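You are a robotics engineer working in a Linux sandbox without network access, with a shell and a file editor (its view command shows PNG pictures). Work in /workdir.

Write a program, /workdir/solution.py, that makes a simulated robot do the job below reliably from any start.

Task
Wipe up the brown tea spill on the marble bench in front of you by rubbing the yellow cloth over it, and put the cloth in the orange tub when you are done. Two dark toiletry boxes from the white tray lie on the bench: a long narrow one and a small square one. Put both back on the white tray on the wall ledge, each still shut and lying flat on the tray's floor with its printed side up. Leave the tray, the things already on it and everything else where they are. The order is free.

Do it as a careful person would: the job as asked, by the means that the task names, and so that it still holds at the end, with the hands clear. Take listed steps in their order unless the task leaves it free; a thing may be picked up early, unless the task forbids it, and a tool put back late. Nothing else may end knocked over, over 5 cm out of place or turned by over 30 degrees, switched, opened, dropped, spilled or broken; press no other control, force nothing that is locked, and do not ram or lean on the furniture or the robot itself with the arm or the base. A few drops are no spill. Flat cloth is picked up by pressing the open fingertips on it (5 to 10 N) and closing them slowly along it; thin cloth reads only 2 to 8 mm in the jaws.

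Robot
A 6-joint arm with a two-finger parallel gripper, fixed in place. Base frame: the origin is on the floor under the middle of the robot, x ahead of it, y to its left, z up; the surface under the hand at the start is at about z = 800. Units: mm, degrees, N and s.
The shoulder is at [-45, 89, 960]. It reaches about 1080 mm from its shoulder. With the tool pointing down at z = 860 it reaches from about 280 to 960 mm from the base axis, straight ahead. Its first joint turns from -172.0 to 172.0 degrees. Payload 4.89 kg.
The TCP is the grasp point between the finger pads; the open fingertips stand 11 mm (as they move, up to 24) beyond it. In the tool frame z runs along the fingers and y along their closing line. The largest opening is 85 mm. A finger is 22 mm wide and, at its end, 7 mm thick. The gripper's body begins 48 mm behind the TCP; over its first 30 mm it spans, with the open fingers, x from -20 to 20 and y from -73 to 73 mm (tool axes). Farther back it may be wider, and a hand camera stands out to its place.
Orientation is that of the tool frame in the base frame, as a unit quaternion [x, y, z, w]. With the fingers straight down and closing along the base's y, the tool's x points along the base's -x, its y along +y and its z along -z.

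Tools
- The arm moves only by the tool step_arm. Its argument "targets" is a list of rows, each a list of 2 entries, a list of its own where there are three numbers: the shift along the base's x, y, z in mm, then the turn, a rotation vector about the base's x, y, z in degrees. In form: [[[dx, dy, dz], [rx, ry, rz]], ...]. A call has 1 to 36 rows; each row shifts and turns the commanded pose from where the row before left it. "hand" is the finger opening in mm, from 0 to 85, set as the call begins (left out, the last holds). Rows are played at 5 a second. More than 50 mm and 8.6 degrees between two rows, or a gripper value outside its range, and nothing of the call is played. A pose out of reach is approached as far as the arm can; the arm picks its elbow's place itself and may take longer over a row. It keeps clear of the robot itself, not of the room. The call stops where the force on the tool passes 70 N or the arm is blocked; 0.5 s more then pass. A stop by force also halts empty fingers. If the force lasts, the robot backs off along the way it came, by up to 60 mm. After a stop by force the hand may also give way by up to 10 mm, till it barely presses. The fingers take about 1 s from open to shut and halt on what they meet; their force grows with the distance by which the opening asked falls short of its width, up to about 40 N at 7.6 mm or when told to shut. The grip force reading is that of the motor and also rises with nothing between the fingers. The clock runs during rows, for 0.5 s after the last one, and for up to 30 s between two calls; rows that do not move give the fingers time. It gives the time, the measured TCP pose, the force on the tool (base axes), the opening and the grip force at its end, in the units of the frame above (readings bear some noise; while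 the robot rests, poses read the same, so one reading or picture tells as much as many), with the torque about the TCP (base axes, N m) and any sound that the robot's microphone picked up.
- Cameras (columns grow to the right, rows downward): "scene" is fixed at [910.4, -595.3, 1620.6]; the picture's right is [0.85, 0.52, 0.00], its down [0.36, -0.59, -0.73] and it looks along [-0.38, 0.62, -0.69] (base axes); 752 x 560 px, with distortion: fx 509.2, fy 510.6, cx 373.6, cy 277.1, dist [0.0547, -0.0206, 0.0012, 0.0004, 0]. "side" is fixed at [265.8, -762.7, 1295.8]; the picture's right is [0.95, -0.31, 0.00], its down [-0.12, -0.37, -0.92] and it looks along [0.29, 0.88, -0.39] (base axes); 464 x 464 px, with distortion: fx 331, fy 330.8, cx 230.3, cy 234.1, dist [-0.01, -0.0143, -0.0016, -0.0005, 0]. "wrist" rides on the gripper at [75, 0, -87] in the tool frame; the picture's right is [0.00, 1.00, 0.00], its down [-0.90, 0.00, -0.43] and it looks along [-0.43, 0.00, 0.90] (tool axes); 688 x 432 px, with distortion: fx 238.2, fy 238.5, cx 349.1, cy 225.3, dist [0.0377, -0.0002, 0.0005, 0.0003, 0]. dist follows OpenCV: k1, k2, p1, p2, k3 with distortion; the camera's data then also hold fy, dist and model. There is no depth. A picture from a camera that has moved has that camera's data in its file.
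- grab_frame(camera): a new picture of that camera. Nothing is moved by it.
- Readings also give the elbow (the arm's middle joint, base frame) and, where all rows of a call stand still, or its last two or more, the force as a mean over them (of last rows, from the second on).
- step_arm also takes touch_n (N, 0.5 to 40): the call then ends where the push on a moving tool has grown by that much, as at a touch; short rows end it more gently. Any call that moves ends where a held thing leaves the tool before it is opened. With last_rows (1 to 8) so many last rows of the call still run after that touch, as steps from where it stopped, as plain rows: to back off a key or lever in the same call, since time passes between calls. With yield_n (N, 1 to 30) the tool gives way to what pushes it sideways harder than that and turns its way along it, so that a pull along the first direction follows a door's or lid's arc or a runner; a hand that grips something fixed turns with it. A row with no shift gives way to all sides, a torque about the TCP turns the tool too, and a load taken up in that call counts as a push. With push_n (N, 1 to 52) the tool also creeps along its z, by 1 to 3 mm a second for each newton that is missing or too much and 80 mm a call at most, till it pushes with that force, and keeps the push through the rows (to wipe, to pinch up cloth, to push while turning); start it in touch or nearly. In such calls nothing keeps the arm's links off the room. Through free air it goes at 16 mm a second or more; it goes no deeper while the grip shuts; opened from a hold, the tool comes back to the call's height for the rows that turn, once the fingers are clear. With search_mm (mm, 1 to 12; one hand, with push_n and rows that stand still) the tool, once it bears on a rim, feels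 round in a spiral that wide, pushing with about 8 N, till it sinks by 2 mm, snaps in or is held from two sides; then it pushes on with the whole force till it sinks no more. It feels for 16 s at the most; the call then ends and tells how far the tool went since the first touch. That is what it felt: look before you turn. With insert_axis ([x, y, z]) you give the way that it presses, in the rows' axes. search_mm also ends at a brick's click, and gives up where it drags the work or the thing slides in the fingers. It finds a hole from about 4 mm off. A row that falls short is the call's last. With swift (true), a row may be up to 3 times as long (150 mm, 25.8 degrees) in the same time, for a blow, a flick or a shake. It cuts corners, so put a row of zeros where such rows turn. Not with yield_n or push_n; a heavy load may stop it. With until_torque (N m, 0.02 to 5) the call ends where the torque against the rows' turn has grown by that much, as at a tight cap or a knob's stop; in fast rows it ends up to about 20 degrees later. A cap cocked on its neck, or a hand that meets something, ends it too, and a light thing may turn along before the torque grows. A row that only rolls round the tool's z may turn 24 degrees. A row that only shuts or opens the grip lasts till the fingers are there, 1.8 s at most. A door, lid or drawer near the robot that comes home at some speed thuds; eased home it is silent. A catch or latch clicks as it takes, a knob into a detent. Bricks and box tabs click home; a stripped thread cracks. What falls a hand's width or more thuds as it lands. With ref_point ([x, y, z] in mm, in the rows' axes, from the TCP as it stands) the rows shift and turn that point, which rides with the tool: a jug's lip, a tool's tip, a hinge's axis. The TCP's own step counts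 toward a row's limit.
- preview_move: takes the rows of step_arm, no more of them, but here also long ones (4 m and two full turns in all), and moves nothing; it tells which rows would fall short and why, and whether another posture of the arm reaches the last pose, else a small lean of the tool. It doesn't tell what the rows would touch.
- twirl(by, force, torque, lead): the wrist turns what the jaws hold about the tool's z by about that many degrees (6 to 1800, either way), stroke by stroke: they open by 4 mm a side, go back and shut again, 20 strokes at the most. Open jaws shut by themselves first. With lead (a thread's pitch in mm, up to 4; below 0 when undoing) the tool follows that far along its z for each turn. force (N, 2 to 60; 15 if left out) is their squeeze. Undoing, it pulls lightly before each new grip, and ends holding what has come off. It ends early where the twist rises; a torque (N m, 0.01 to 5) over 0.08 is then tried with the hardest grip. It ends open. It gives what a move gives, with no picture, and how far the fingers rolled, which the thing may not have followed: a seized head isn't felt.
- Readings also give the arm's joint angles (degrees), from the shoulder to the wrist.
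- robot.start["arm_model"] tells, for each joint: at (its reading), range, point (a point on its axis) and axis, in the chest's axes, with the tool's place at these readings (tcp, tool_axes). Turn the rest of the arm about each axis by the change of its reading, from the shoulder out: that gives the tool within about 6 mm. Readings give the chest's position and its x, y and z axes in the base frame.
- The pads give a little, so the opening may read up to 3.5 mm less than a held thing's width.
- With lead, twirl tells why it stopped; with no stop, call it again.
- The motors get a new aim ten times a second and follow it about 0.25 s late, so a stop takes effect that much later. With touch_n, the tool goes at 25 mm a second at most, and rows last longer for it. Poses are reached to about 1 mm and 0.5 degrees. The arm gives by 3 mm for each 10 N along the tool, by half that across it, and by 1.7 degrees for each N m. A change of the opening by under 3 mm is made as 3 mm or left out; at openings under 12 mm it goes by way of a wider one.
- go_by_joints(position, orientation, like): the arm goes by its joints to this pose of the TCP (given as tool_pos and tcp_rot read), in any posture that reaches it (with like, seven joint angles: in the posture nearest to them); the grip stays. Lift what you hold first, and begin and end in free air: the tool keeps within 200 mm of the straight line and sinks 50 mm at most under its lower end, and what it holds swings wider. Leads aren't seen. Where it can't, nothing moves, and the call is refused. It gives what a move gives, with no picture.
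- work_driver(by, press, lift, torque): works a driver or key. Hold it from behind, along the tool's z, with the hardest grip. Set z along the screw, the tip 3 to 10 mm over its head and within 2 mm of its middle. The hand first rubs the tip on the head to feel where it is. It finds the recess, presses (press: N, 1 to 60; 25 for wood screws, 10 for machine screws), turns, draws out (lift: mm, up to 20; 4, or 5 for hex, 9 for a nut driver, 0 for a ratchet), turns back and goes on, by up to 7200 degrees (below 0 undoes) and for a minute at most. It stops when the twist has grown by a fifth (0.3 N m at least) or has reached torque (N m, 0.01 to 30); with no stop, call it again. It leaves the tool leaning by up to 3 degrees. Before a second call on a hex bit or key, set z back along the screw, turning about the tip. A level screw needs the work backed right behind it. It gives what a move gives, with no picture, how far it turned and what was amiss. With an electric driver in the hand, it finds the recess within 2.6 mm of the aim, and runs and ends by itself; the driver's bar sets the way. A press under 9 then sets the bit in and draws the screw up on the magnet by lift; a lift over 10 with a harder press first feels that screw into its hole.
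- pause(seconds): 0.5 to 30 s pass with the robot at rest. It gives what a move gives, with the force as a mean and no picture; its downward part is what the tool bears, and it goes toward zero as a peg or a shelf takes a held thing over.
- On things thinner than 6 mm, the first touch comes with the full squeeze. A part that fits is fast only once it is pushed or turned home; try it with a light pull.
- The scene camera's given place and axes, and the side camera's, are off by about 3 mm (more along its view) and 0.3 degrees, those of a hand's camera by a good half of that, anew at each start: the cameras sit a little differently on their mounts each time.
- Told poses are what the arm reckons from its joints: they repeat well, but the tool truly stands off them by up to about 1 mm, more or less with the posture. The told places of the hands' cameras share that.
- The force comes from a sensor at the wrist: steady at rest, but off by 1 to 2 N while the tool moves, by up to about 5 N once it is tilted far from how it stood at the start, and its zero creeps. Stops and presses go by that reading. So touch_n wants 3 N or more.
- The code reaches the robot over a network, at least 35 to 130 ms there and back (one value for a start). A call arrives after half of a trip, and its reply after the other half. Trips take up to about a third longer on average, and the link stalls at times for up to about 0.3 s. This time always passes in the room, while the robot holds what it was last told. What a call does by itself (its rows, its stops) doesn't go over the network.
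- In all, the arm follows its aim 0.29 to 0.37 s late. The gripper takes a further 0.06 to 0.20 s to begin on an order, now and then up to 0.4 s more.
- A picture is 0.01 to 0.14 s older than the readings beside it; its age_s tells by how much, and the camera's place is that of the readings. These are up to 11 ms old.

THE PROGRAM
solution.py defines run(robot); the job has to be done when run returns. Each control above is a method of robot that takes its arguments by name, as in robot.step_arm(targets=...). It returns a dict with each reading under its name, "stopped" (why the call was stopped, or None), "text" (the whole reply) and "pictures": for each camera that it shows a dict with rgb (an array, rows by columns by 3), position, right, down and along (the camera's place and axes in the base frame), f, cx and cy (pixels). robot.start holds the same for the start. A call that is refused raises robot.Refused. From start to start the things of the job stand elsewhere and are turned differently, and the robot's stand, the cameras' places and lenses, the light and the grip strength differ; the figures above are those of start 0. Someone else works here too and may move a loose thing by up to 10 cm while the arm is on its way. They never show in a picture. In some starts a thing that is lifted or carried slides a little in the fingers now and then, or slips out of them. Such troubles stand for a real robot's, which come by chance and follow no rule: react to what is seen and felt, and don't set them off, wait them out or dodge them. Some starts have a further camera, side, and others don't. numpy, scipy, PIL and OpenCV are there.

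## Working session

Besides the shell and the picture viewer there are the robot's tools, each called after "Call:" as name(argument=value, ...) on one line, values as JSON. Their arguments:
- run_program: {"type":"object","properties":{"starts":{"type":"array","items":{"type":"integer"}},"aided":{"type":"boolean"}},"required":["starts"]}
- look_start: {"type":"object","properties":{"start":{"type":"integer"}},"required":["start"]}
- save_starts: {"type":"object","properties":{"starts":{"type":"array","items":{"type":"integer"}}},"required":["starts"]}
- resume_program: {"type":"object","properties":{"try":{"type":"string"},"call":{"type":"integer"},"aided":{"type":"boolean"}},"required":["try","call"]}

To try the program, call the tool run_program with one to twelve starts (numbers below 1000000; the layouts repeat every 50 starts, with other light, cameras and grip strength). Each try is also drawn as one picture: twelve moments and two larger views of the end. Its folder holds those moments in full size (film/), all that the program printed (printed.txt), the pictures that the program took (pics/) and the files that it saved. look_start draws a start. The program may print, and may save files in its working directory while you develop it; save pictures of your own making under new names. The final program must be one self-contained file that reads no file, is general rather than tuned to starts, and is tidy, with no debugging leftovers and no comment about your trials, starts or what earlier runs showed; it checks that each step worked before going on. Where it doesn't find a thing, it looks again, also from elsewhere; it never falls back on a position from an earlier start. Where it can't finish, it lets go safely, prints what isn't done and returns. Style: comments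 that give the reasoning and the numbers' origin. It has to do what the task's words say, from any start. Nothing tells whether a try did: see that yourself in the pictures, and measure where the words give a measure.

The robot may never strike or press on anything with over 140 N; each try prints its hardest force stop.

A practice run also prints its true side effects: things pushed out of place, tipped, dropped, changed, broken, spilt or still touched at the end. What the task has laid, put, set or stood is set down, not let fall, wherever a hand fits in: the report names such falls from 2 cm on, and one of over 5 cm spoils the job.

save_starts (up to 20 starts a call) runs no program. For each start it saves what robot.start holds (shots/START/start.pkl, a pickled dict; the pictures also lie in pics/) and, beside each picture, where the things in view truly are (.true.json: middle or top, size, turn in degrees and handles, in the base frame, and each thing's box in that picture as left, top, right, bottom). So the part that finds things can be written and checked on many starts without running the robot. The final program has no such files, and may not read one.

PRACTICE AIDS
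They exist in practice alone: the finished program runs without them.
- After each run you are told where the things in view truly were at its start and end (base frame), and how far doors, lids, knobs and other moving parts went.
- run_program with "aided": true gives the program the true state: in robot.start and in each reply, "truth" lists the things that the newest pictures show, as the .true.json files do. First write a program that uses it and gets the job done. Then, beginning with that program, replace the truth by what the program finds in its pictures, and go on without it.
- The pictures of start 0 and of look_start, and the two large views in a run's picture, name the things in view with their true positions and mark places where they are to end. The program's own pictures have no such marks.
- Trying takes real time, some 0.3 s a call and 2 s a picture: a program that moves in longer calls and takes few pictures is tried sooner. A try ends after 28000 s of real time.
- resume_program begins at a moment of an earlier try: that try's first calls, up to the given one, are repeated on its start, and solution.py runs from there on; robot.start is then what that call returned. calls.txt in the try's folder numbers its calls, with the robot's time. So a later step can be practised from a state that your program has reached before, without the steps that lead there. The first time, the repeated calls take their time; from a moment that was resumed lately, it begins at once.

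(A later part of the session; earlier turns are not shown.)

Call:
run_program(starts=[40,41,42,43,44,45,46,47,48,49])

```text
start 40: the program ran to its end; ended at 237 s after 120 calls; force stops 0; side effects: none; picture: runs/025_start40/film.png
truly, at the start (base frame, mm): microfibre cloth middle [325.0, 502.0, 811.0], its own corners [[240.0, 532.0, 803.0], [247.0, 514.0, 806.0], [234.0, 503.0, 804.0], [242.0, 528.0, 821.0]], 30% lying open; cleaning tub middle [644.0, 541.0, 841.0], turned -47.0 degrees; soap box middle [520.0, -60.0, 808.0], turned -90.0 degrees; amenity tray middle [1001.0, -44.0, 808.0], turned 95.0 degrees; dental kit box middle [380.0, -100.0, 810.0], turned -90.0 degrees; measuring jug middle [576.0, -280.0, 873.0], turned 180.0 degrees; tumbler middle [545.0, -180.0, 846.0], turned -90.0 degrees; lid middle [635.0, -170.0, 849.0], turned -90.0 degrees; lid middle [640.0, -130.0, 849.0], turned -90.0 degrees; lotion miniature middle [635.0, -170.0, 827.0], turned -90.0 degrees; bath gel miniature middle [640.0, -130.0, 827.0], turned -90.0 degrees; soap wrapper middle [584.0, -119.0, 807.0], its own corners [[555.0, -94.0, 800.0], [554.0, -143.0, 800.0], [614.0, -144.0, 800.0], [615.0, -96.0, 800.0]], 70% lying open; soap wrapper middle [652.0, -211.0, 807.0], its own corners [[630.0, -243.0, 800.0], [679.0, -239.0, 800.0], [673.0, -179.0, 800.0], [625.0, -183.0, 800.0]], 69% lying open; soap box flap middle [520.0, -33.0, 808.0], turned to 0.0 degrees (shut 0.0, open 88.0); dental kit box flap middle [380.0, -4.0, 810.0], turned to 0.0 degrees (shut 0.0, open 88.0); glass cloth middle [595.0, 53.0, 811.0], its own corners [[534.0, 114.0, 803.0], [530.0, 103.0, 808.0], [516.0, 94.0, 811.0], [537.0, 115.0, 818.0]],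 28% lying open
truly, at the end (base frame, mm): microfibre cloth middle [684.0, 491.0, 828.0], its own corners [[639.0, 482.0, 808.0], [640.0, 482.0, 814.0], [603.0, 497.0, 808.0], [617.0, 516.0, 812.0]], 23% lying open; cleaning tub middle [644.0, 541.0, 841.0], turned -47.0 degrees; soap box middle [962.0, 30.0, 811.0], turned -3.0 degrees; amenity tray middle [1001.0, -44.0, 808.0], turned 95.0 degrees; dental kit box middle [1014.0, -28.0, 813.0], turned -93.0 degrees; soap box flap middle [936.0, 31.0, 811.0], turned to 0.0 degrees (shut 0.0, open 88.0); shower cap box middle [952.0, -69.0, 811.0], turned 90.0 degrees; shower cap box flap middle [952.0, -96.0, 811.0], turned to 0.0 degrees (shut 0.0, open 88.0); lid middle [944.0, -165.0, 813.0], turned 94.0 degrees; shampoo miniature middle [966.0, -163.0, 813.0], turned 94.0 degrees; dental kit box flap middle [1018.0, 68.0, 813.0], turned to 0.0 degrees (shut 0.0, open 88.0); lid middle [640.0, -130.0, 849.0], turned -90.0 degrees; lid middle [635.0, -170.0, 849.0], turned -90.0 degrees; bath gel miniature middle [640.0, -130.0, 827.0], turned -90.0 degrees; fan switch middle [1073.0, 175.0, 1313.0], turned to -9.0 degrees (shut -9.0, open 9.0); lotion miniature middle [635.0, -170.0, 827.0], turned -90.0 degrees
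truly, parts that move: soap box flap turns from 0 (shut) to 88 (open) degrees: 0 at the start, 0 to 0 on the way, 0 at the end; dental kit box flap turns from 0 (shut) to 88 (open) degrees: 0 at the start, 0 to 0 on the way, 0 at the end; spray trigger turns from 0 (shut) to 20 (open) degrees: -0 at the start, -0 to -0 on the way, -0 at the end; basin tap lever turns from 0 (shut) to 25 (open) degrees: -0 at the start, -0 to -0 on the way, -0 at the end; tap collar turns from -45 (shut) to 45 (open) degrees: -0 at the start, -0 to -0 on the way, -0 at the end; shower cap box flap turns from 0 (shut) to 88 (open) degrees: 0 at the start, 0 to 0 on the way, 0 at the end; fan switch turns from -9 (shut) to 9 (open) degrees: -9 at the start, -9 to -9 on the way, -9 at the end; light switch turns from -9 (shut) to 9 (open) degrees: 9 at the start, 9 to 9 on the way, 9 at the end
All done.

start 41: the program ran to its end; ended at 237 s after 120 calls; force stops 0; side effects: none; picture: runs/025_start41/film.png
truly, at the start (base frame, mm): microfibre cloth middle [325.0, 452.0, 811.0], its own corners [[240.0, 482.0, 803.0], [247.0, 465.0, 806.0], [234.0, 453.0, 804.0], [242.0, 478.0, 821.0]], 30% lying open; cleaning tub middle [643.0, 491.0, 841.0], turned -47.0 degrees; soap box middle [520.0, -110.0, 808.0], turned -90.0 degrees; amenity tray middle [928.0, -60.0, 808.0], turned 103.0 degrees; dental kit box middle [380.0, -150.0, 810.0], turned -90.0 degrees; glass cloth middle [595.0, 3.0, 811.0], its own corners [[534.0, 64.0, 803.0], [530.0, 54.0, 808.0], [516.0, 45.0, 811.0], [537.0, 65.0, 818.0]], 28% lying open; lid middle [640.0, -180.0, 849.0], turned -90.0 degrees; soap box flap middle [520.0, -83.0, 808.0], turned to 0.0 degrees (shut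 0.0, open 88.0); nail brush middle [545.0, 130.0, 817.0], turned -96.0 degrees; lid middle [635.0, -220.0, 849.0], turned -90.0 degrees; sponge middle [630.0, 145.0, 816.0]; bath gel miniature middle [640.0, -180.0, 827.0], turned -90.0 degrees; soap wrapper middle [584.0, -169.0, 807.0], its own corners [[555.0, -144.0, 800.0], [554.0, -193.0, 800.0], [614.0, -194.0, 800.0], [615.0, -145.0, 800.0]], 70% lying open; tumbler middle [545.0, -230.0, 846.0], turned -90.0 degrees; dental kit box flap middle [380.0, -54.0, 810.0], turned to 0.0 degrees (shut 0.0, open 88.0); lotion miniature middle [635.0, -220.0, 827.0], turned -90.0 degrees
truly, at the end (base frame, mm): microfibre cloth middle [682.0, 451.0, 827.0], its own corners [[650.0, 441.0, 809.0], [618.0, 469.0, 808.0], [602.0, 459.0, 808.0], [612.0, 478.0, 819.0]], 23% lying open; cleaning tub middle [643.0, 491.0, 841.0], turned -47.0 degrees; soap box middle [881.0, 8.0, 811.0], turned -84.0 degrees; amenity tray middle [928.0, -60.0, 808.0], turned 104.0 degrees; dental kit box middle [942.0, -37.0, 813.0], turned 96.0 degrees; shower cap box middle [884.0, -92.0, 811.0], turned 99.0 degrees; shower cap box flap middle [888.0, -118.0, 811.0], turned to 0.0 degrees (shut 0.0, open 88.0); soap box flap middle [878.0, 35.0, 811.0], turned to 0.0 degrees (shut 0.0, open 88.0); lid middle [890.0, -188.0, 813.0], turned 103.0 degrees; shampoo miniature middle [912.0, -183.0, 813.0], turned 103.0 degrees; lid middle [640.0, -180.0, 849.0], turned -90.0 degrees; lid middle [635.0, -220.0, 849.0], turned -90.0 degrees; bath gel miniature middle [640.0, -180.0, 827.0], turned -90.0 degrees; fan switch middle [1073.0, 125.0, 1313.0], turned to -9.0 degrees (shut -9.0, open 9.0); lotion miniature middle [635.0, -220.0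, 827.0], turned -90.0 degrees; light switch middle [1073.0, 153.0, 1315.0], turned to 9.0 degrees (shut -9.0, open 9.0)
truly, parts that move: soap box flap turns from 0 (shut) to 88 (open) degrees: 0 at the start, 0 to 0 on the way, 0 at the end; dental kit box flap turns from 0 (shut) to 88 (open) degrees: 0 at the start, 0 to 0 on the way, 0 at the end; spray trigger turns from 0 (shut) to 20 (open) degrees: -0 at the start, -0 to -0 on the way, -0 at the end; basin tap lever turns from 0 (shut) to 25 (open) degrees: -0 at the start, -0 to -0 on the way, -0 at the end; tap collar turns from -45 (shut) to 45 (open) degrees: -0 at the start, -0 to -0 on the way, -0 at the end; shower cap box flap turns from 0 (shut) to 88 (open) degrees: 0 at the start, 0 to 0 on the way, 0 at the end; fan switch turns from -9 (shut) to 9 (open) degrees: -9 at the start, -9 to -9 on the way, -9 at the end; light switch turns from -9 (shut) to 9 (open) degrees: 9 at the start, 9 to 9 on the way, 9 at the end
All done.

start 42: the program ran to its end; ended at 232 s after 120 calls; force stops 0; side effects: none; picture: runs/025_start42/film.png
truly, at the start (base frame, mm): microfibre cloth middle [325.0, 402.0, 811.0], its own corners [[240.0, 432.0, 803.0], [247.0, 414.0, 806.0], [234.0, 403.0, 804.0], [242.0, 428.0, 821.0]], 30% lying open; cleaning tub middle [644.0, 441.0, 841.0], turned -47.0 degrees; soap box middle [520.0, -160.0, 808.0], turned -90.0 degrees; amenity tray middle [944.0, -36.0, 808.0], turned 61.0 degrees; dental kit box middle [380.0, -200.0, 810.0], turned -90.0 degrees; tumbler middle [545.0, -280.0, 846.0], turned -90.0 degrees; measuring jug middle [576.0, -380.0, 873.0], turned 180.0 degrees; lid middle [635.0, -270.0, 849.0], turned -90.0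 degrees; lid middle [640.0, -230.0, 849.0], turned -90.0 degrees; soap wrapper middle [584.0, -219.0, 807.0], its own corners [[555.0, -194.0, 800.0], [554.0, -243.0, 800.0], [614.0, -244.0, 800.0], [615.0, -196.0, 800.0]], 70% lying open; lotion miniature middle [635.0, -270.0, 827.0], turned -90.0 degrees; bath gel miniature middle [640.0, -230.0, 827.0], turned -90.0 degrees; soap wrapper middle [652.0, -311.0, 807.0], its own corners [[630.0, -343.0, 800.0], [679.0, -339.0, 800.0], [673.0, -279.0, 800.0], [625.0, -283.0, 800.0]], 69% lying open; glass cloth middle [595.0, -47.0, 811.0], its own corners [[534.0, 14.0, 803.0], [530.0, 3.0, 808.0], [516.0, -6.0, 811.0], [537.0, 15.0, 818.0]], 28% lying open
truly, at the end (base frame, mm): microfibre cloth middle [687.0, 397.0, 824.0], its own corners [[638.0, 403.0, 808.0], [617.0, 415.0, 816.0], [602.0, 403.0, 815.0], [615.0, 425.0, 832.0]], 25% lying open; cleaning tub middle [644.0, 441.0, 841.0], turned -47.0 degrees; soap box middle [951.0, 31.0, 811.0], turned -37.0 degrees; amenity tray middle [944.0, -36.0, 808.0], turned 61.0 degrees; dental kit box middle [960.0, -55.0, 813.0], turned 53.0 degrees; shower cap box middle [890.0, -29.0, 811.0], turned 56.0 degrees; shower cap box flap middle [875.0, -51.0, 811.0], turned to 0.0 degrees (shut 0.0, open 88.0); lid middle [829.0, -104.0, 813.0], turned 60.0 degrees; shampoo miniature middle [849.0, -115.0, 813.0], turned 60.0 degrees; soap box flap middle [930.0, 47.0, 811.0], turned to 0.0 degrees (shut 0.0, open 88.0); dental kit box flap middle [902.0, -132.0, 813.0], turned to 0.0 degrees (shut 0.0, open 88.0); fan switch middle [1073.0, 75.0, 1313.0], turned to -9.0 degrees (shut -9.0, open 9.0); light switch middle [1073.0, 103.0, 1315.0], turned to 9.0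 degrees (shut -9.0, open 9.0); sponge middle [630.0, 95.0, 816.0]; glass cloth middle [595.0, -47.0, 811.0], its own corners [[534.0, 14.0, 803.0], [530.0, 3.0, 808.0], [516.0, -6.0, 811.0], [537.0, 15.0, 818.0]], 28% lying open; lid middle [640.0, -230.0, 849.0], turned -90.0 degrees
truly, parts that move: dental kit box flap turns from 0 (shut) to 88 (open) degrees: 0 at the start, 0 to 0 on the way, 0 at the end; soap box flap turns from 0 (shut) to 88 (open) degrees: 0 at the start, 0 to 0 on the way, 0 at the end; spray trigger turns from 0 (shut) to 20 (open) degrees: -0 at the start, -0 to -0 on the way, -0 at the end; toilet lid turns from 0 (shut) to 54 (open) degrees: -0 at the start, -0 to -0 on the way, -0 at the end; basin tap lever turns from 0 (shut) to 25 (open) degrees: -0 at the start, -0 to -0 on the way, -0 at the end; tap collar turns from -45 (shut) to 45 (open) degrees: -0 at the start, -0 to -0 on the way, -0 at the end; shower cap box flap turns from 0 (shut) to 88 (open) degrees: 0 at the start, 0 to 0 on the way, 0 at the end; fan switch turns from -9 (shut) to 9 (open) degrees: -9 at the start, -9 to -9 on the way, -9 at the end
All done.

start 43: the program ran to its end; ended at 236 s after 120 calls; force stops 0; side effects: none; picture: runs/025_start43/film.png
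truly, at the start (base frame, mm): microfibre cloth middle [325.0, 402.0, 811.0], its own corners [[240.0, 432.0, 803.0], [247.0, 414.0, 806.0], [234.0, 403.0, 804.0], [242.0, 428.0, 821.0]], 30% lying open; cleaning tub middle [644.0, 441.0, 841.0], turned -47.0 degrees; soap box middle [520.0, -160.0, 808.0], turned -90.0 degrees; amenity tray middle [944.0, 47.0, 808.0], turned -154.0 degrees; dental kit box middle [380.0, -200.0, 810.0], turned -90.0 degrees; spray trigger middle [583.0, 587.0, 998.0], turned to -0.0 degrees (shut 0.0, open 20.0); toilet cloth middle [523.0, 259.0, 812.0], its own corners [[476.0, 316.0, 803.0], [471.0, 307.0, 808.0], [455.0, 299.0, 810.0], [474.0, 316.0, 820.0]], 28% lying open; spray cleaner middle [584.0, 555.0, 927.0], turned 90.0 degrees; basin plug middle [540.0, 165.0, 813.0], turned -90.0 degrees; nail brush middle [545.0, 80.0, 817.0], turned -96.0 degrees; sponge middle [630.0, 95.0, 816.0]
truly, at the end (base frame, mm): microfibre cloth middle [684.0, 386.0, 826.0], its own corners [[642.0, 375.0, 808.0], [626.0, 394.0, 808.0], [605.0, 381.0, 809.0], [615.0, 403.0, 812.0]], 23% lying open; cleaning tub middle [644.0, 441.0, 841.0], turned -47.0 degrees; soap box middle [887.0, -18.0, 811.0], turned -161.0 degrees; amenity tray middle [944.0, 47.0, 808.0], turned -154.0 degrees; dental kit box middle [922.0, 62.0, 813.0], turned 19.0 degrees; dental kit box flap middle [831.0, 31.0, 813.0], turned to 0.0 degrees (shut 0.0, open 88.0); soap box flap middle [912.0, -9.0, 811.0], turned to 0.0 degrees (shut 0.0, open 88.0); shower cap box middle [985.0, 11.0, 811.0], turned -159.0 degrees; fan switch middle [1073.0, 75.0, 1313.0], turned to -9.0 degrees (shut -9.0, open 9.0); light switch middle [1073.0, 103.0, 1315.0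], turned to 9.0 degrees (shut -9.0, open 9.0); shampoo miniature middle [1067.0, 58.0, 813.0], turned -154.0 degrees; lid middle [1077.0, 38.0, 813.0], turned -154.0 degrees; sponge middle [630.0, 95.0, 816.0]; glass cloth middle [595.0, -47.0, 811.0], its own corners [[534.0, 14.0, 803.0], [530.0, 3.0, 808.0], [516.0, -6.0, 811.0], [537.0, 15.0, 818.0]], 28% lying open; nail brush middle [545.0, 80.0, 817.0], turned -96.0 degrees; lid middle [640.0, -230.0, 849.0], turned -90.0 degrees
truly, parts that move: spray trigger turns from 0 (shut) to 20 (open) degrees: -0 at the start, -0 to -0 on the way, -0 at the end; dental kit box flap turns from 0 (shut) to 88 (open) degrees: 0 at the start, 0 to 0 on the way, 0 at the end; soap box flap turns from 0 (shut) to 88 (open) degrees: 0 at the start, -0.1 to 0 on the way, 0 at the end; toilet lid turns from 0 (shut) to 54 (open) degrees: -0 at the start, -0 to -0 on the way, -0 at the end; basin tap lever turns from 0 (shut) to 25 (open) degrees: -0 at the start, -0 to -0 on the way, -0 at the end; tap collar turns from -45 (shut) to 45 (open) degrees: -0 at the start, -0 to -0 on the way, -0 at the end; fan switch turns from -9 (shut) to 9 (open) degrees: -9 at the start, -9 to -9 on the way, -9 at the end; light switch turns from -9 (shut) to 9 (open) degrees: 9 at the start, 9 to 9 on the way, 9 at the end
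All done.

start 44: the program ran to its end; ended at 239 s after 120 calls; force stops 0; side effects: none; picture: runs/025_start44/film.png
truly, at the start (base frame, mm): microfibre cloth middle [325.0, 402.0, 811.0], its own corners [[240.0, 432.0, 803.0], [247.0, 415.0, 806.0], [234.0, 403.0, 804.0], [242.0, 428.0, 821.0]], 30% lying open; cleaning tub middle [643.0, 441.0, 841.0], turned -47.0 degrees; soap box middle [520.0, -160.0, 808.0], turned -90.0 degrees; amenity tray middle [903.0, 41.0, 808.0], turned 76.0 degrees; dental kit box middle [380.0, -200.0, 810.0], turned -90.0 degrees; spray trigger middle [582.0, 587.0, 998.0], turned to -0.0 degrees (shut 0.0, open 20.0)
truly, at the end (base frame, mm): microfibre cloth middle [684.0, 398.0, 826.0], its own corners [[643.0, 398.0, 808.0], [617.0, 415.0, 813.0], [600.0, 407.0, 812.0], [613.0, 430.0, 827.0]], 25% lying open; cleaning tub middle [643.0, 441.0, 841.0], turned -47.0 degrees; soap box middle [889.0, 106.0, 811.0], turned -6.0 degrees; amenity tray middle [903.0, 41.0, 808.0], turned 76.0 degrees; dental kit box middle [930.0, 20.0, 813.0], turned -103.0 degrees; shower cap box middle [849.0, 33.0, 811.0], turned 71.0 degrees; shower cap box flap middle [841.0, 7.0, 811.0], turned to 0.0 degrees (shut 0.0, open 88.0); soap box flap middle [863.0, 109.0, 811.0], turned to 0.0 degrees (shut 0.0, open 88.0); lid middle [811.0, -55.0, 813.0], turned 76.0 degrees; shampoo miniature middle [833.0, -61.0, 813.0], turned 76.0 degrees; fan switch middle [1073.0, 75.0, 1313.0], turned to -9.0 degrees (shut -9.0, open 9.0); light switch middle [1073.0, 103.0, 1315.0], turned to 9.0 degrees (shut -9.0, open 9.0); sponge middle [630.0, 95.0, 816.0]; glass cloth middle [595.0, -47.0, 811.0], its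 own corners [[534.0, 14.0, 803.0], [530.0, 4.0, 808.0], [516.0, -5.0, 811.0], [537.0, 15.0, 818.0]], 28% lying open; nail brush middle [545.0, 80.0, 817.0], turned -96.0 degrees; lid middle [640.0, -230.0, 849.0], turned -90.0 degrees
truly, parts that move: spray trigger turns from 0 (shut) to 20 (open) degrees: -0 at the start, -0 to -0 on the way, -0 at the end; dental kit box flap turns from 0 (shut) to 88 (open) degrees: 0 at the start, 0 to 0 on the way, 0 at the end; soap box flap turns from 0 (shut) to 88 (open) degrees: 0 at the start, 0 to 0 on the way, 0 at the end; toilet lid turns from 0 (shut) to 54 (open) degrees: -0 at the start, -0 to -0 on the way, -0 at the end; basin tap lever turns from 0 (shut) to 25 (open) degrees: -0 at the start, -0 to -0 on the way, -0 at the end; tap collar turns from -45 (shut) to 45 (open) degrees: -0 at the start, -0 to -0 on the way, -0 at the end; shower cap box flap turns from 0 (shut) to 88 (open) degrees: 0 at the start, 0 to 0 on the way, 0 at the end; fan switch turns from -9 (shut) to 9 (open) degrees: -9 at the start, -9 to -9 on the way, -9 at the end
All done.

start 45: the program ran to its end; ended at 240 s after 120 calls; force stops 0; side effects: none; picture: runs/025_start45/film.png
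truly, at the start (base frame, mm): microfibre cloth middle [325.0, 502.0, 811.0], its own corners [[240.0, 532.0, 803.0], [247.0, 515.0, 806.0], [234.0, 503.0, 804.0], [242.0, 528.0, 821.0]], 30% lying open; cleaning tub middle [643.0, 541.0, 841.0], turned -47.0 degrees; soap box middle [520.0, -60.0, 808.0], turned -90.0 degrees; amenity tray middle [927.0, 148.0, 808.0], turned 118.0 degrees; dental kit box middle [380.0, -100.0, 810.0], turned -90.0 degrees
truly, at the end (base frame, mm): microfibre cloth middle [685.0, 490.0, 828.0], its own corners [[629.0, 484.0, 808.0], [632.0, 479.0, 814.0], [607.0, 482.0, 808.0], [617.0, 506.0, 810.0]], 22% lying open; cleaning tub middle [643.0, 541.0, 841.0], turned -47.0 degrees; soap box middle [866.0, 191.0, 811.0], turned 27.0 degrees; amenity tray middle [927.0, 148.0, 808.0], turned 118.0 degrees; dental kit box middle [938.0, 174.0, 813.0], turned -62.0 degrees; shower cap box middle [892.0, 106.0, 811.0], turned 113.0 degrees; soap box flap middle [842.0, 178.0, 811.0], turned to 0.0 degrees (shut 0.0, open 88.0); shower cap box flap middle [903.0, 81.0, 811.0], turned to 0.0 degrees (shut 0.0, open 88.0); lid middle [922.0, 15.0, 813.0], turned 118.0 degrees; dental kit box flap middle [894.0, 259.0, 813.0], turned to 0.0 degrees (shut 0.0, open 88.0); shampoo miniature middle [942.0, 25.0, 813.0], turned 118.0 degrees; fan switch middle [1073.0, 175.0, 1313.0], turned to -9.0 degrees (shut -9.0, open 9.0); light switch middle [1073.0, 203.0, 1315.0], turned to 9.0 degrees (shut -9.0, open 9.0); sponge middle [630.0, 195.0, 816.0]; glass cloth middle [595.0, 53.0, 811.0], its own corners [[534.0, 114.0, 803.0], [530.0, 104.0, 808.0], [516.0, 95.0, 811.0], [537.0, 115.0, 818.0]], 28% lying open; nail brush middle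 [545.0, 180.0, 817.0], turned -96.0 degrees
truly, parts that move: spray trigger turns from 0 (shut) to 20 (open) degrees: -0 at the start, -0 to -0 on the way, -0 at the end; dental kit box flap turns from 0 (shut) to 88 (open) degrees: 0 at the start, 0 to 0 on the way, 0 at the end; soap box flap turns from 0 (shut) to 88 (open) degrees: 0 at the start, 0 to 0 on the way, 0 at the end; basin tap lever turns from 0 (shut) to 25 (open) degrees: -0 at the start, -0 to -0 on the way, -0 at the end; tap collar turns from -45 (shut) to 45 (open) degrees: -0 at the start, -0 to -0 on the way, -0 at the end; shower cap box flap turns from 0 (shut) to 88 (open) degrees: 0 at the start, 0 to 0 on the way, 0 at the end; fan switch turns from -9 (shut) to 9 (open) degrees: -9 at the start, -9 to -9 on the way, -9 at the end; light switch turns from -9 (shut) to 9 (open) degrees: 9 at the start, 9 to 9 on the way, 9 at the end
All done.

start 46: the program ran to its end; ended at 248 s after 120 calls; force stops 0; side effects: none; picture: runs/025_start46/film.png
truly, at the start (base frame, mm): microfibre cloth middle [375.0, 502.0, 811.0], its own corners [[290.0, 531.0, 803.0], [297.0, 514.0, 806.0], [284.0, 503.0, 804.0], [292.0, 528.0, 821.0]], 30% lying open; cleaning tub middle [694.0, 541.0, 841.0], turned -47.0 degrees; soap box middle [570.0, -60.0, 808.0], turned -90.0 degrees; amenity tray middle [993.0, 23.0, 808.0], turned 152.0 degrees; dental kit box middle [430.0, -100.0, 810.0], turned -90.0 degrees; nail brush middle [595.0, 180.0, 817.0], turned -96.0 degrees; basin plug middle [590.0, 265.0, 813.0], turned -90.0 degrees; toilet cloth middle [573.0, 359.0, 812.0], its own corners [[526.0, 416.0, 803.0], [521.0, 407.0, 808.0], [505.0, 399.0, 810.0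], [524.0, 416.0, 820.0]], 28% lying open; dental kit box flap middle [430.0, -4.0, 810.0], turned to 0.0 degrees (shut 0.0, open 88.0); sponge middle [680.0, 195.0, 816.0]; glass cloth middle [645.0, 53.0, 811.0], its own corners [[584.0, 114.0, 803.0], [580.0, 103.0, 808.0], [566.0, 94.0, 811.0], [587.0, 115.0, 818.0]], 28% lying open; soap box flap middle [570.0, -33.0, 808.0], turned to 0.0 degrees (shut 0.0, open 88.0)
truly, at the end (base frame, mm): microfibre cloth middle [731.0, 498.0, 827.0], its own corners [[688.0, 496.0, 808.0], [664.0, 513.0, 817.0], [650.0, 501.0, 818.0], [662.0, 522.0, 833.0]], 24% lying open; cleaning tub middle [694.0, 541.0, 841.0], turned -47.0 degrees; soap box middle [923.0, 20.0, 811.0], turned 61.0 degrees; amenity tray middle [993.0, 23.0, 808.0], turned 152.0 degrees; dental kit box middle [987.0, 48.0, 813.0], turned -28.0 degrees; soap box flap middle [910.0, -3.0, 811.0], turned to 0.0 degrees (shut 0.0, open 88.0); dental kit box flap middle [902.0, 93.0, 813.0], turned to 0.0 degrees (shut 0.0, open 88.0); shower cap box middle [987.0, -31.0, 811.0], turned 147.0 degrees; lid middle [690.0, -130.0, 849.0], turned -90.0 degrees; bath gel miniature middle [690.0, -130.0, 827.0], turned -90.0 degrees; lid middle [1063.0, -91.0, 813.0], turned 151.0 degrees; lid middle [685.0, -170.0, 849.0], turned -90.0 degrees; shampoo miniature middle [1074.0, -71.0, 813.0], turned 151.0 degrees; glass cloth middle [645.0, 53.0, 811.0], its own corners [[584.0, 114.0, 803.0], [580.0, 103.0, 808.0], [566.0, 94.0, 811.0], [587.0, 115.0, 818.0]], 28% lying open; lotion miniature middle [685.0, -170.0, 827.0], turned -90.0 degrees; sponge middle [680.0, 195.0, 816.0]
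truly, parts that move: dental kit box flap turns from 0 (shut) to 88 (open) degrees: 0 at the start, 0 to 0 on the way, 0 at the end; soap box flap turns from 0 (shut) to 88 (open) degrees: 0 at the start, 0 to 0 on the way, 0 at the end; spray trigger turns from 0 (shut) to 20 (open) degrees: -0 at the start, -0 to -0 on the way, -0 at the end; basin tap lever turns from 0 (shut) to 25 (open) degrees: -0 at the start, -0 to -0 on the way, -0 at the end; tap collar turns from -45 (shut) to 45 (open) degrees: -0 at the start, -0 to -0 on the way, -0 at the end; fan switch turns from -9 (shut) to 9 (open) degrees: -9 at the start, -9 to -9 on the way, -9 at the end; light switch turns from -9 (shut) to 9 (open) degrees: 9 at the start, 9 to 9 on the way, 9 at the end; shower cap box flap turns from 0 (shut) to 88 (open) degrees: 0 at the start, 0 to 0 on the way, 0 at the end
All done.

start 47: the program ran to its end; ended at 361 s after 199 calls; force stops 0; side effects: none; picture: runs/025_start47/film.png
truly, at the start (base frame, mm): microfibre cloth middle [325.0, 502.0, 811.0], its own corners [[240.0, 532.0, 803.0], [247.0, 514.0, 806.0], [234.0, 503.0, 804.0], [242.0, 528.0, 821.0]], 30% lying open; cleaning tub middle [644.0, 541.0, 841.0], turned -47.0 degrees; soap box middle [520.0, -60.0, 808.0], turned -90.0 degrees; amenity tray middle [955.0, -39.0, 808.0], turned 179.0 degrees; dental kit box middle [380.0, -100.0, 810.0], turned -90.0 degrees; nail brush middle [545.0, 180.0, 817.0], turned -96.0 degrees; glass cloth middle [595.0, 53.0, 811.0], its own corners [[534.0, 114.0, 803.0], [530.0, 103.0, 808.0], [516.0, 94.0, 811.0], [537.0, 115.0, 818.0]], 28% lying open; sponge middle [630.0, 195.0, 816.0]; soap box flap middle [520.0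, -33.0, 808.0], turned to 0.0 degrees (shut 0.0, open 88.0); basin plug middle [540.0, 265.0, 813.0], turned -90.0 degrees; lid middle [640.0, -130.0, 849.0], turned -90.0 degrees; dental kit box flap middle [380.0, -4.0, 810.0], turned to 0.0 degrees (shut 0.0, open 88.0); soap wrapper middle [584.0, -119.0, 807.0], its own corners [[555.0, -94.0, 800.0], [554.0, -143.0, 800.0], [614.0, -144.0, 800.0], [615.0, -96.0, 800.0]], 70% lying open; bath gel miniature middle [640.0, -130.0, 827.0], turned -90.0 degrees; lid middle [635.0, -170.0, 849.0], turned -90.0 degrees; tumbler middle [545.0, -180.0, 846.0], turned -90.0 degrees
truly, at the end (base frame, mm): microfibre cloth middle [696.0, 494.0, 827.0], its own corners [[649.0, 487.0, 808.0], [642.0, 488.0, 812.0], [613.0, 500.0, 808.0], [626.0, 521.0, 811.0]], 23% lying open; cleaning tub middle [644.0, 541.0, 841.0], turned -47.0 degrees; soap box middle [871.0, -62.0, 811.0], turned 0.0 degrees; amenity tray middle [955.0, -39.0, 808.0], turned 179.0 degrees; dental kit box middle [938.0, 0.0, 813.0], turned 0.0 degrees; dental kit box flap middle [842.0, 1.0, 813.0], turned to 0.0 degrees (shut 0.0, open 88.0); soap box flap middle [844.0, -62.0, 811.0], turned to 0.0 degrees (shut 0.0, open 88.0); shower cap box middle [975.0, -90.0, 811.0], turned 174.0 degrees; shower cap box flap middle [1002.0, -92.0, 811.0], turned to 0.0 degrees (shut 0.0, open 88.0); lid middle [640.0, -130.0, 849.0], turned -90.0 degrees; shampoo miniature middle [1070.0, -85.0, 813.0], turned 179.0 degrees; lid middle [1070.0, -107.0, 813.0], turned 179.0 degrees; lid middle [635.0, -170.0, 849.0], turned -90.0 degrees; bath gel miniature middle [640.0, -130.0, 827.0], turned -90.0 degrees; fan switch middle [1073.0, 175.0, 1313.0],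 turned to -9.0 degrees (shut -9.0, open 9.0); lotion miniature middle [635.0, -170.0, 827.0], turned -90.0 degrees
truly, parts that move: soap box flap turns from 0 (shut) to 88 (open) degrees: 0 at the start, 0 to 0 on the way, 0 at the end; dental kit box flap turns from 0 (shut) to 88 (open) degrees: 0 at the start, 0 to 0 on the way, 0 at the end; spray trigger turns from 0 (shut) to 20 (open) degrees: -0 at the start, -0 to -0 on the way, -0 at the end; basin tap lever turns from 0 (shut) to 25 (open) degrees: -0 at the start, -0 to -0 on the way, -0 at the end; fan switch turns from -9 (shut) to 9 (open) degrees: -9 at the start, -9 to -9 on the way, -9 at the end; light switch turns from -9 (shut) to 9 (open) degrees: 9 at the start, 9 to 9 on the way, 9 at the end; shower cap box flap turns from 0 (shut) to 88 (open) degrees: 0 at the start, 0 to 0 on the way, 0 at the end
laying the long box on the tray: the tray is nowhere to be seen
All done.

start 48: the program ran to its end; ended at 248 s after 120 calls; force stops 0; side effects: none; picture: runs/025_start48/film.png
truly, at the start (base frame, mm): microfibre cloth middle [325.0, 502.0, 811.0], its own corners [[240.0, 532.0, 803.0], [247.0, 515.0, 806.0], [234.0, 503.0, 804.0], [242.0, 528.0, 821.0]], 30% lying open; cleaning tub middle [643.0, 541.0, 841.0], turned -47.0 degrees; soap box middle [520.0, -60.0, 808.0], turned -90.0 degrees; amenity tray middle [909.0, -4.0, 808.0], turned 104.0 degrees; dental kit box middle [380.0, -100.0, 810.0], turned -90.0 degrees; toilet cloth middle [523.0, 359.0, 812.0], its own corners [[476.0, 417.0, 803.0], [471.0, 407.0, 808.0], [455.0, 399.0, 810.0], [474.0, 416.0, 820.0]], 28% lying open; basin plug middle [540.0, 265.0, 813.0], turned -90.0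 degrees
truly, at the end (base frame, mm): microfibre cloth middle [685.0, 489.0, 827.0], its own corners [[634.0, 485.0, 808.0], [630.0, 483.0, 813.0], [603.0, 493.0, 808.0], [617.0, 514.0, 811.0]], 22% lying open; cleaning tub middle [643.0, 541.0, 841.0], turned -47.0 degrees; soap box middle [866.0, 65.0, 811.0], turned -83.0 degrees; amenity tray middle [909.0, -4.0, 808.0], turned 104.0 degrees; dental kit box middle [934.0, -9.0, 813.0], turned 96.0 degrees; shower cap box middle [865.0, -36.0, 811.0], turned 99.0 degrees; shower cap box flap middle [869.0, -63.0, 811.0], turned to 0.0 degrees (shut 0.0, open 88.0); lid middle [873.0, -132.0, 813.0], turned 104.0 degrees; shampoo miniature middle [894.0, -127.0, 814.0], turned 104.0 degrees; soap box flap middle [863.0, 92.0, 811.0], turned to 0.0 degrees (shut 0.0, open 88.0); dental kit box flap middle [945.0, -104.0, 813.0], turned to 0.0 degrees (shut 0.0, open 88.0); lid middle [640.0, -130.0, 849.0], turned -90.0 degrees; lid middle [635.0, -170.0, 849.0], turned -90.0 degrees; bath gel miniature middle [640.0, -130.0, 827.0], turned -90.0 degrees; lotion miniature middle [635.0, -170.0, 827.0], turned -90.0 degrees; fan switch middle [1073.0, 175.0, 1313.0], turned to -9.0 degrees (shut -9.0, open 9.0)
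truly, parts that move: spray trigger turns from 0 (shut) to 20 (open) degrees: -0 at the start, -0 to -0 on the way, -0 at the end; dental kit box flap turns from 0 (shut) to 88 (open) degrees: 0 at the start, 0 to 0 on the way, 0 at the end; soap box flap turns from 0 (shut) to 88 (open) degrees: 0 at the start, 0 to 0 on the way, 0 at the end; basin tap lever turns from 0 (shut) to 25 (open) degrees: -0 at the start, -0 to -0 on the way, -0 at the end; tap collar turns from -45 (shut) to 45 (open) degrees: -0 at the start, -0 to -0 on the way, -0 at the end; shower cap box flap turns from 0 (shut) to 88 (open) degrees: 0 at the start, 0 to 0 on the way, 0 at the end; fan switch turns from -9 (shut) to 9 (open) degrees: -9 at the start, -9 to -9 on the way, -9 at the end; light switch turns from -9 (shut) to 9 (open) degrees: 9 at the start, 9 to 9 on the way, 9 at the end
All done.

start 49: the program ran to its end; ended at 244 s after 120 calls; force stops 0; side effects: none; picture: runs/025_start49/film.png
truly, at the start (base frame, mm): microfibre cloth middle [325.0, 452.0, 811.0], its own corners [[240.0, 482.0, 803.0], [247.0, 465.0, 806.0], [234.0, 453.0, 804.0], [242.0, 478.0, 821.0]], 30% lying open; cleaning tub middle [643.0, 491.0, 841.0], turned -47.0 degrees; soap box middle [520.0, -110.0, 808.0], turned -90.0 degrees; amenity tray middle [901.0, 20.0, 808.0], turned 107.0 degrees; dental kit box middle [380.0, -150.0, 810.0], turned -90.0 degrees; toilet cloth middle [523.0, 309.0, 812.0], its own corners [[476.0, 367.0, 803.0], [471.0, 357.0, 808.0], [455.0, 349.0, 810.0], [474.0, 366.0, 820.0]], 28% lying open; basin plug middle [540.0, 215.0, 813.0], turned -90.0 degrees; nail brush middle [545.0, 130.0, 817.0], turned -96.0 degrees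; sponge middle [630.0, 145.0, 816.0]; spray trigger middle [582.0, 637.0, 998.0], turned to -0.0 degrees (shut 0.0, open 20.0); spray cleaner middle [584.0, 605.0, 927.0], turned 90.0 degrees; glass cloth middle [595.0, 3.0, 811.0], its own corners [[534.0, 64.0, 803.0], [530.0, 54.0, 808.0], [516.0, 45.0, 811.0], [537.0, 65.0, 818.0]], 28% lying open
truly, at the end (base frame, mm): microfibre cloth middle [676.0, 443.0, 826.0], its own corners [[635.0, 440.0, 808.0], [609.0, 461.0, 815.0], [593.0, 447.0, 815.0], [604.0, 468.0, 830.0]], 24% lying open; cleaning tub middle [643.0, 491.0, 841.0], turned -47.0 degrees; soap box middle [858.0, 69.0, 811.0], turned 9.0 degrees; amenity tray middle [901.0, 20.0, 808.0], turned 107.0 degrees; dental kit box middle [935.0, 16.0, 813.0], turned -73.0 degrees; shower cap box middle [859.0, -14.0, 811.0], turned 102.0 degrees; shower cap box flap middle [864.0, -41.0, 811.0], turned to 0.0 degrees (shut 0.0, open 88.0); soap box flap middle [832.0, 64.0, 811.0], turned to 0.0 degrees (shut 0.0, open 88.0); lid middle [870.0, -110.0, 813.0], turned 107.0 degrees; shampoo miniature middle [892.0, -103.0, 813.0], turned 107.0 degrees; fan switch middle [1073.0, 125.0, 1313.0], turned to -9.0 degrees (shut -9.0, open 9.0); light switch middle [1073.0, 153.0, 1315.0], turned to 9.0 degrees (shut -9.0, open 9.0); lid middle [640.0, -180.0, 849.0], turned -90.0 degrees; glass cloth middle [595.0, 3.0, 811.0], its own corners [[534.0, 64.0, 803.0], [530.0, 54.0, 808.0], [516.0, 45.0, 811.0], [537.0, 65.0, 818.0]], 28% lying open; sponge middle [630.0, 145.0, 816.0]; bath gel miniature middle [640.0, -180.0, 827.0], turned -90.0 degrees
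truly, parts that move: spray trigger turns from 0 (shut) to 20 (open) degrees: -0 at the start, -0 to -0 on the way, -0 at the end; dental kit box flap turns from 0 (shut) to 88 (open) degrees: 0 at the start, 0 to 0 on the way, 0 at the end; soap box flap turns from 0 (shut) to 88 (open) degrees: 0 at the start, 0 to 0 on the way, 0 at the end; basin tap lever turns from 0 (shut) to 25 (open) degrees: -0 at the start, -0 to -0 on the way, -0 at the end; tap collar turns from -45 (shut) to 45 (open) degrees: -0 at the start, -0 to -0 on the way, -0 at the end; shower cap box flap turns from 0 (shut) to 88 (open) degrees: 0 at the start, 0 to 0 on the way, 0 at the end; fan switch turns from -9 (shut) to 9 (open) degrees: -9 at the start, -9 to -9 on the way, -9 at the end; light switch turns from -9 (shut) to 9 (open) degrees: 9 at the start, 9 to 9 on the way, 9 at the end
All done.
```

```bash
cd /workdir && md5sum solution.py final.py && ls runs | tail -12 && ls runs/025_start47 && ls runs/025_start47/film && ls runs/025_start47/pics | head -30 && cat runs/025_start47/printed.txt && cat mont.py
```

```text
b1770b8d0215fddab70fcd2c54c9b446  solution.py
b1770b8d0215fddab70fcd2c54c9b446  final.py
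024_start180
024_start235
025_start40
025_start41
025_start42
025_start43
025_start44
025_start45
025_start46
025_start47
025_start48
025_start49
calls.txt
film
film.png
pics
printed.txt
solution.py
00_0s.png
01_18s.png
02_53s.png
03_86s.png
04_107s.png
05_124s.png
06_151s.png
07_172s.png
08_210s.png
09_265s.png
10_303s.png
11_361s.png
000_scene.json
000_scene.png
000_side.json
000_side.png
000_wrist.json
000_wrist.png
001_scene.json
001_scene.png
003_wrist.json
003_wrist.png
006_wrist.json
006_wrist.png
008_wrist.json
008_wrist.png
009_scene.json
009_scene.png
011_wrist.json
011_wrist.png
015_wrist.json
015_wrist.png
046_wrist.json
046_wrist.png
049_wrist.json
049_wrist.png
055_wrist.json
055_wrist.png
056_scene.json
056_scene.png
065_wrist.json
065_wrist.png
laying the long box on the tray: the tray is nowhere to be seen
All done.
import sys,cv2,numpy as np
def mont(files,out,cols=3,scale=1.0,labels=None):
    ims=[]
    for i,f in enumerate(files):
        im=cv2.imread(f) if isinstance(f,str) else f.copy()
        im=cv2.resize(im,None,fx=scale,fy=scale,interpolation=cv2.INTER_AREA if scale<1 else cv2.INTER_CUBIC)
        cv2.putText(im,str(labels[i]) if labels else (f[-28:] if isinstance(f,str) else str(i)),(4,16),0,0.5,(0,255,255),1)
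        ims.append(im)
    h=max(i.shape[0] for i in ims);w=max(i.shape[1] for i in ims)
    rows=(len(ims)+cols-1)//cols
    M=np.zeros((rows*h,cols*w,3),np.uint8)
    for i,im in enumerate(ims):
        M[i//cols*h:i//cols*h+im.shape[0],i%cols*w:i%cols*w+im.shape[1]]=im
    cv2.imwrite(out,M)
if __name__=='__main__':
    mont(sys.argv[4:],sys.argv[1],int(sys.argv[2]),float(sys.argv[3]))
```

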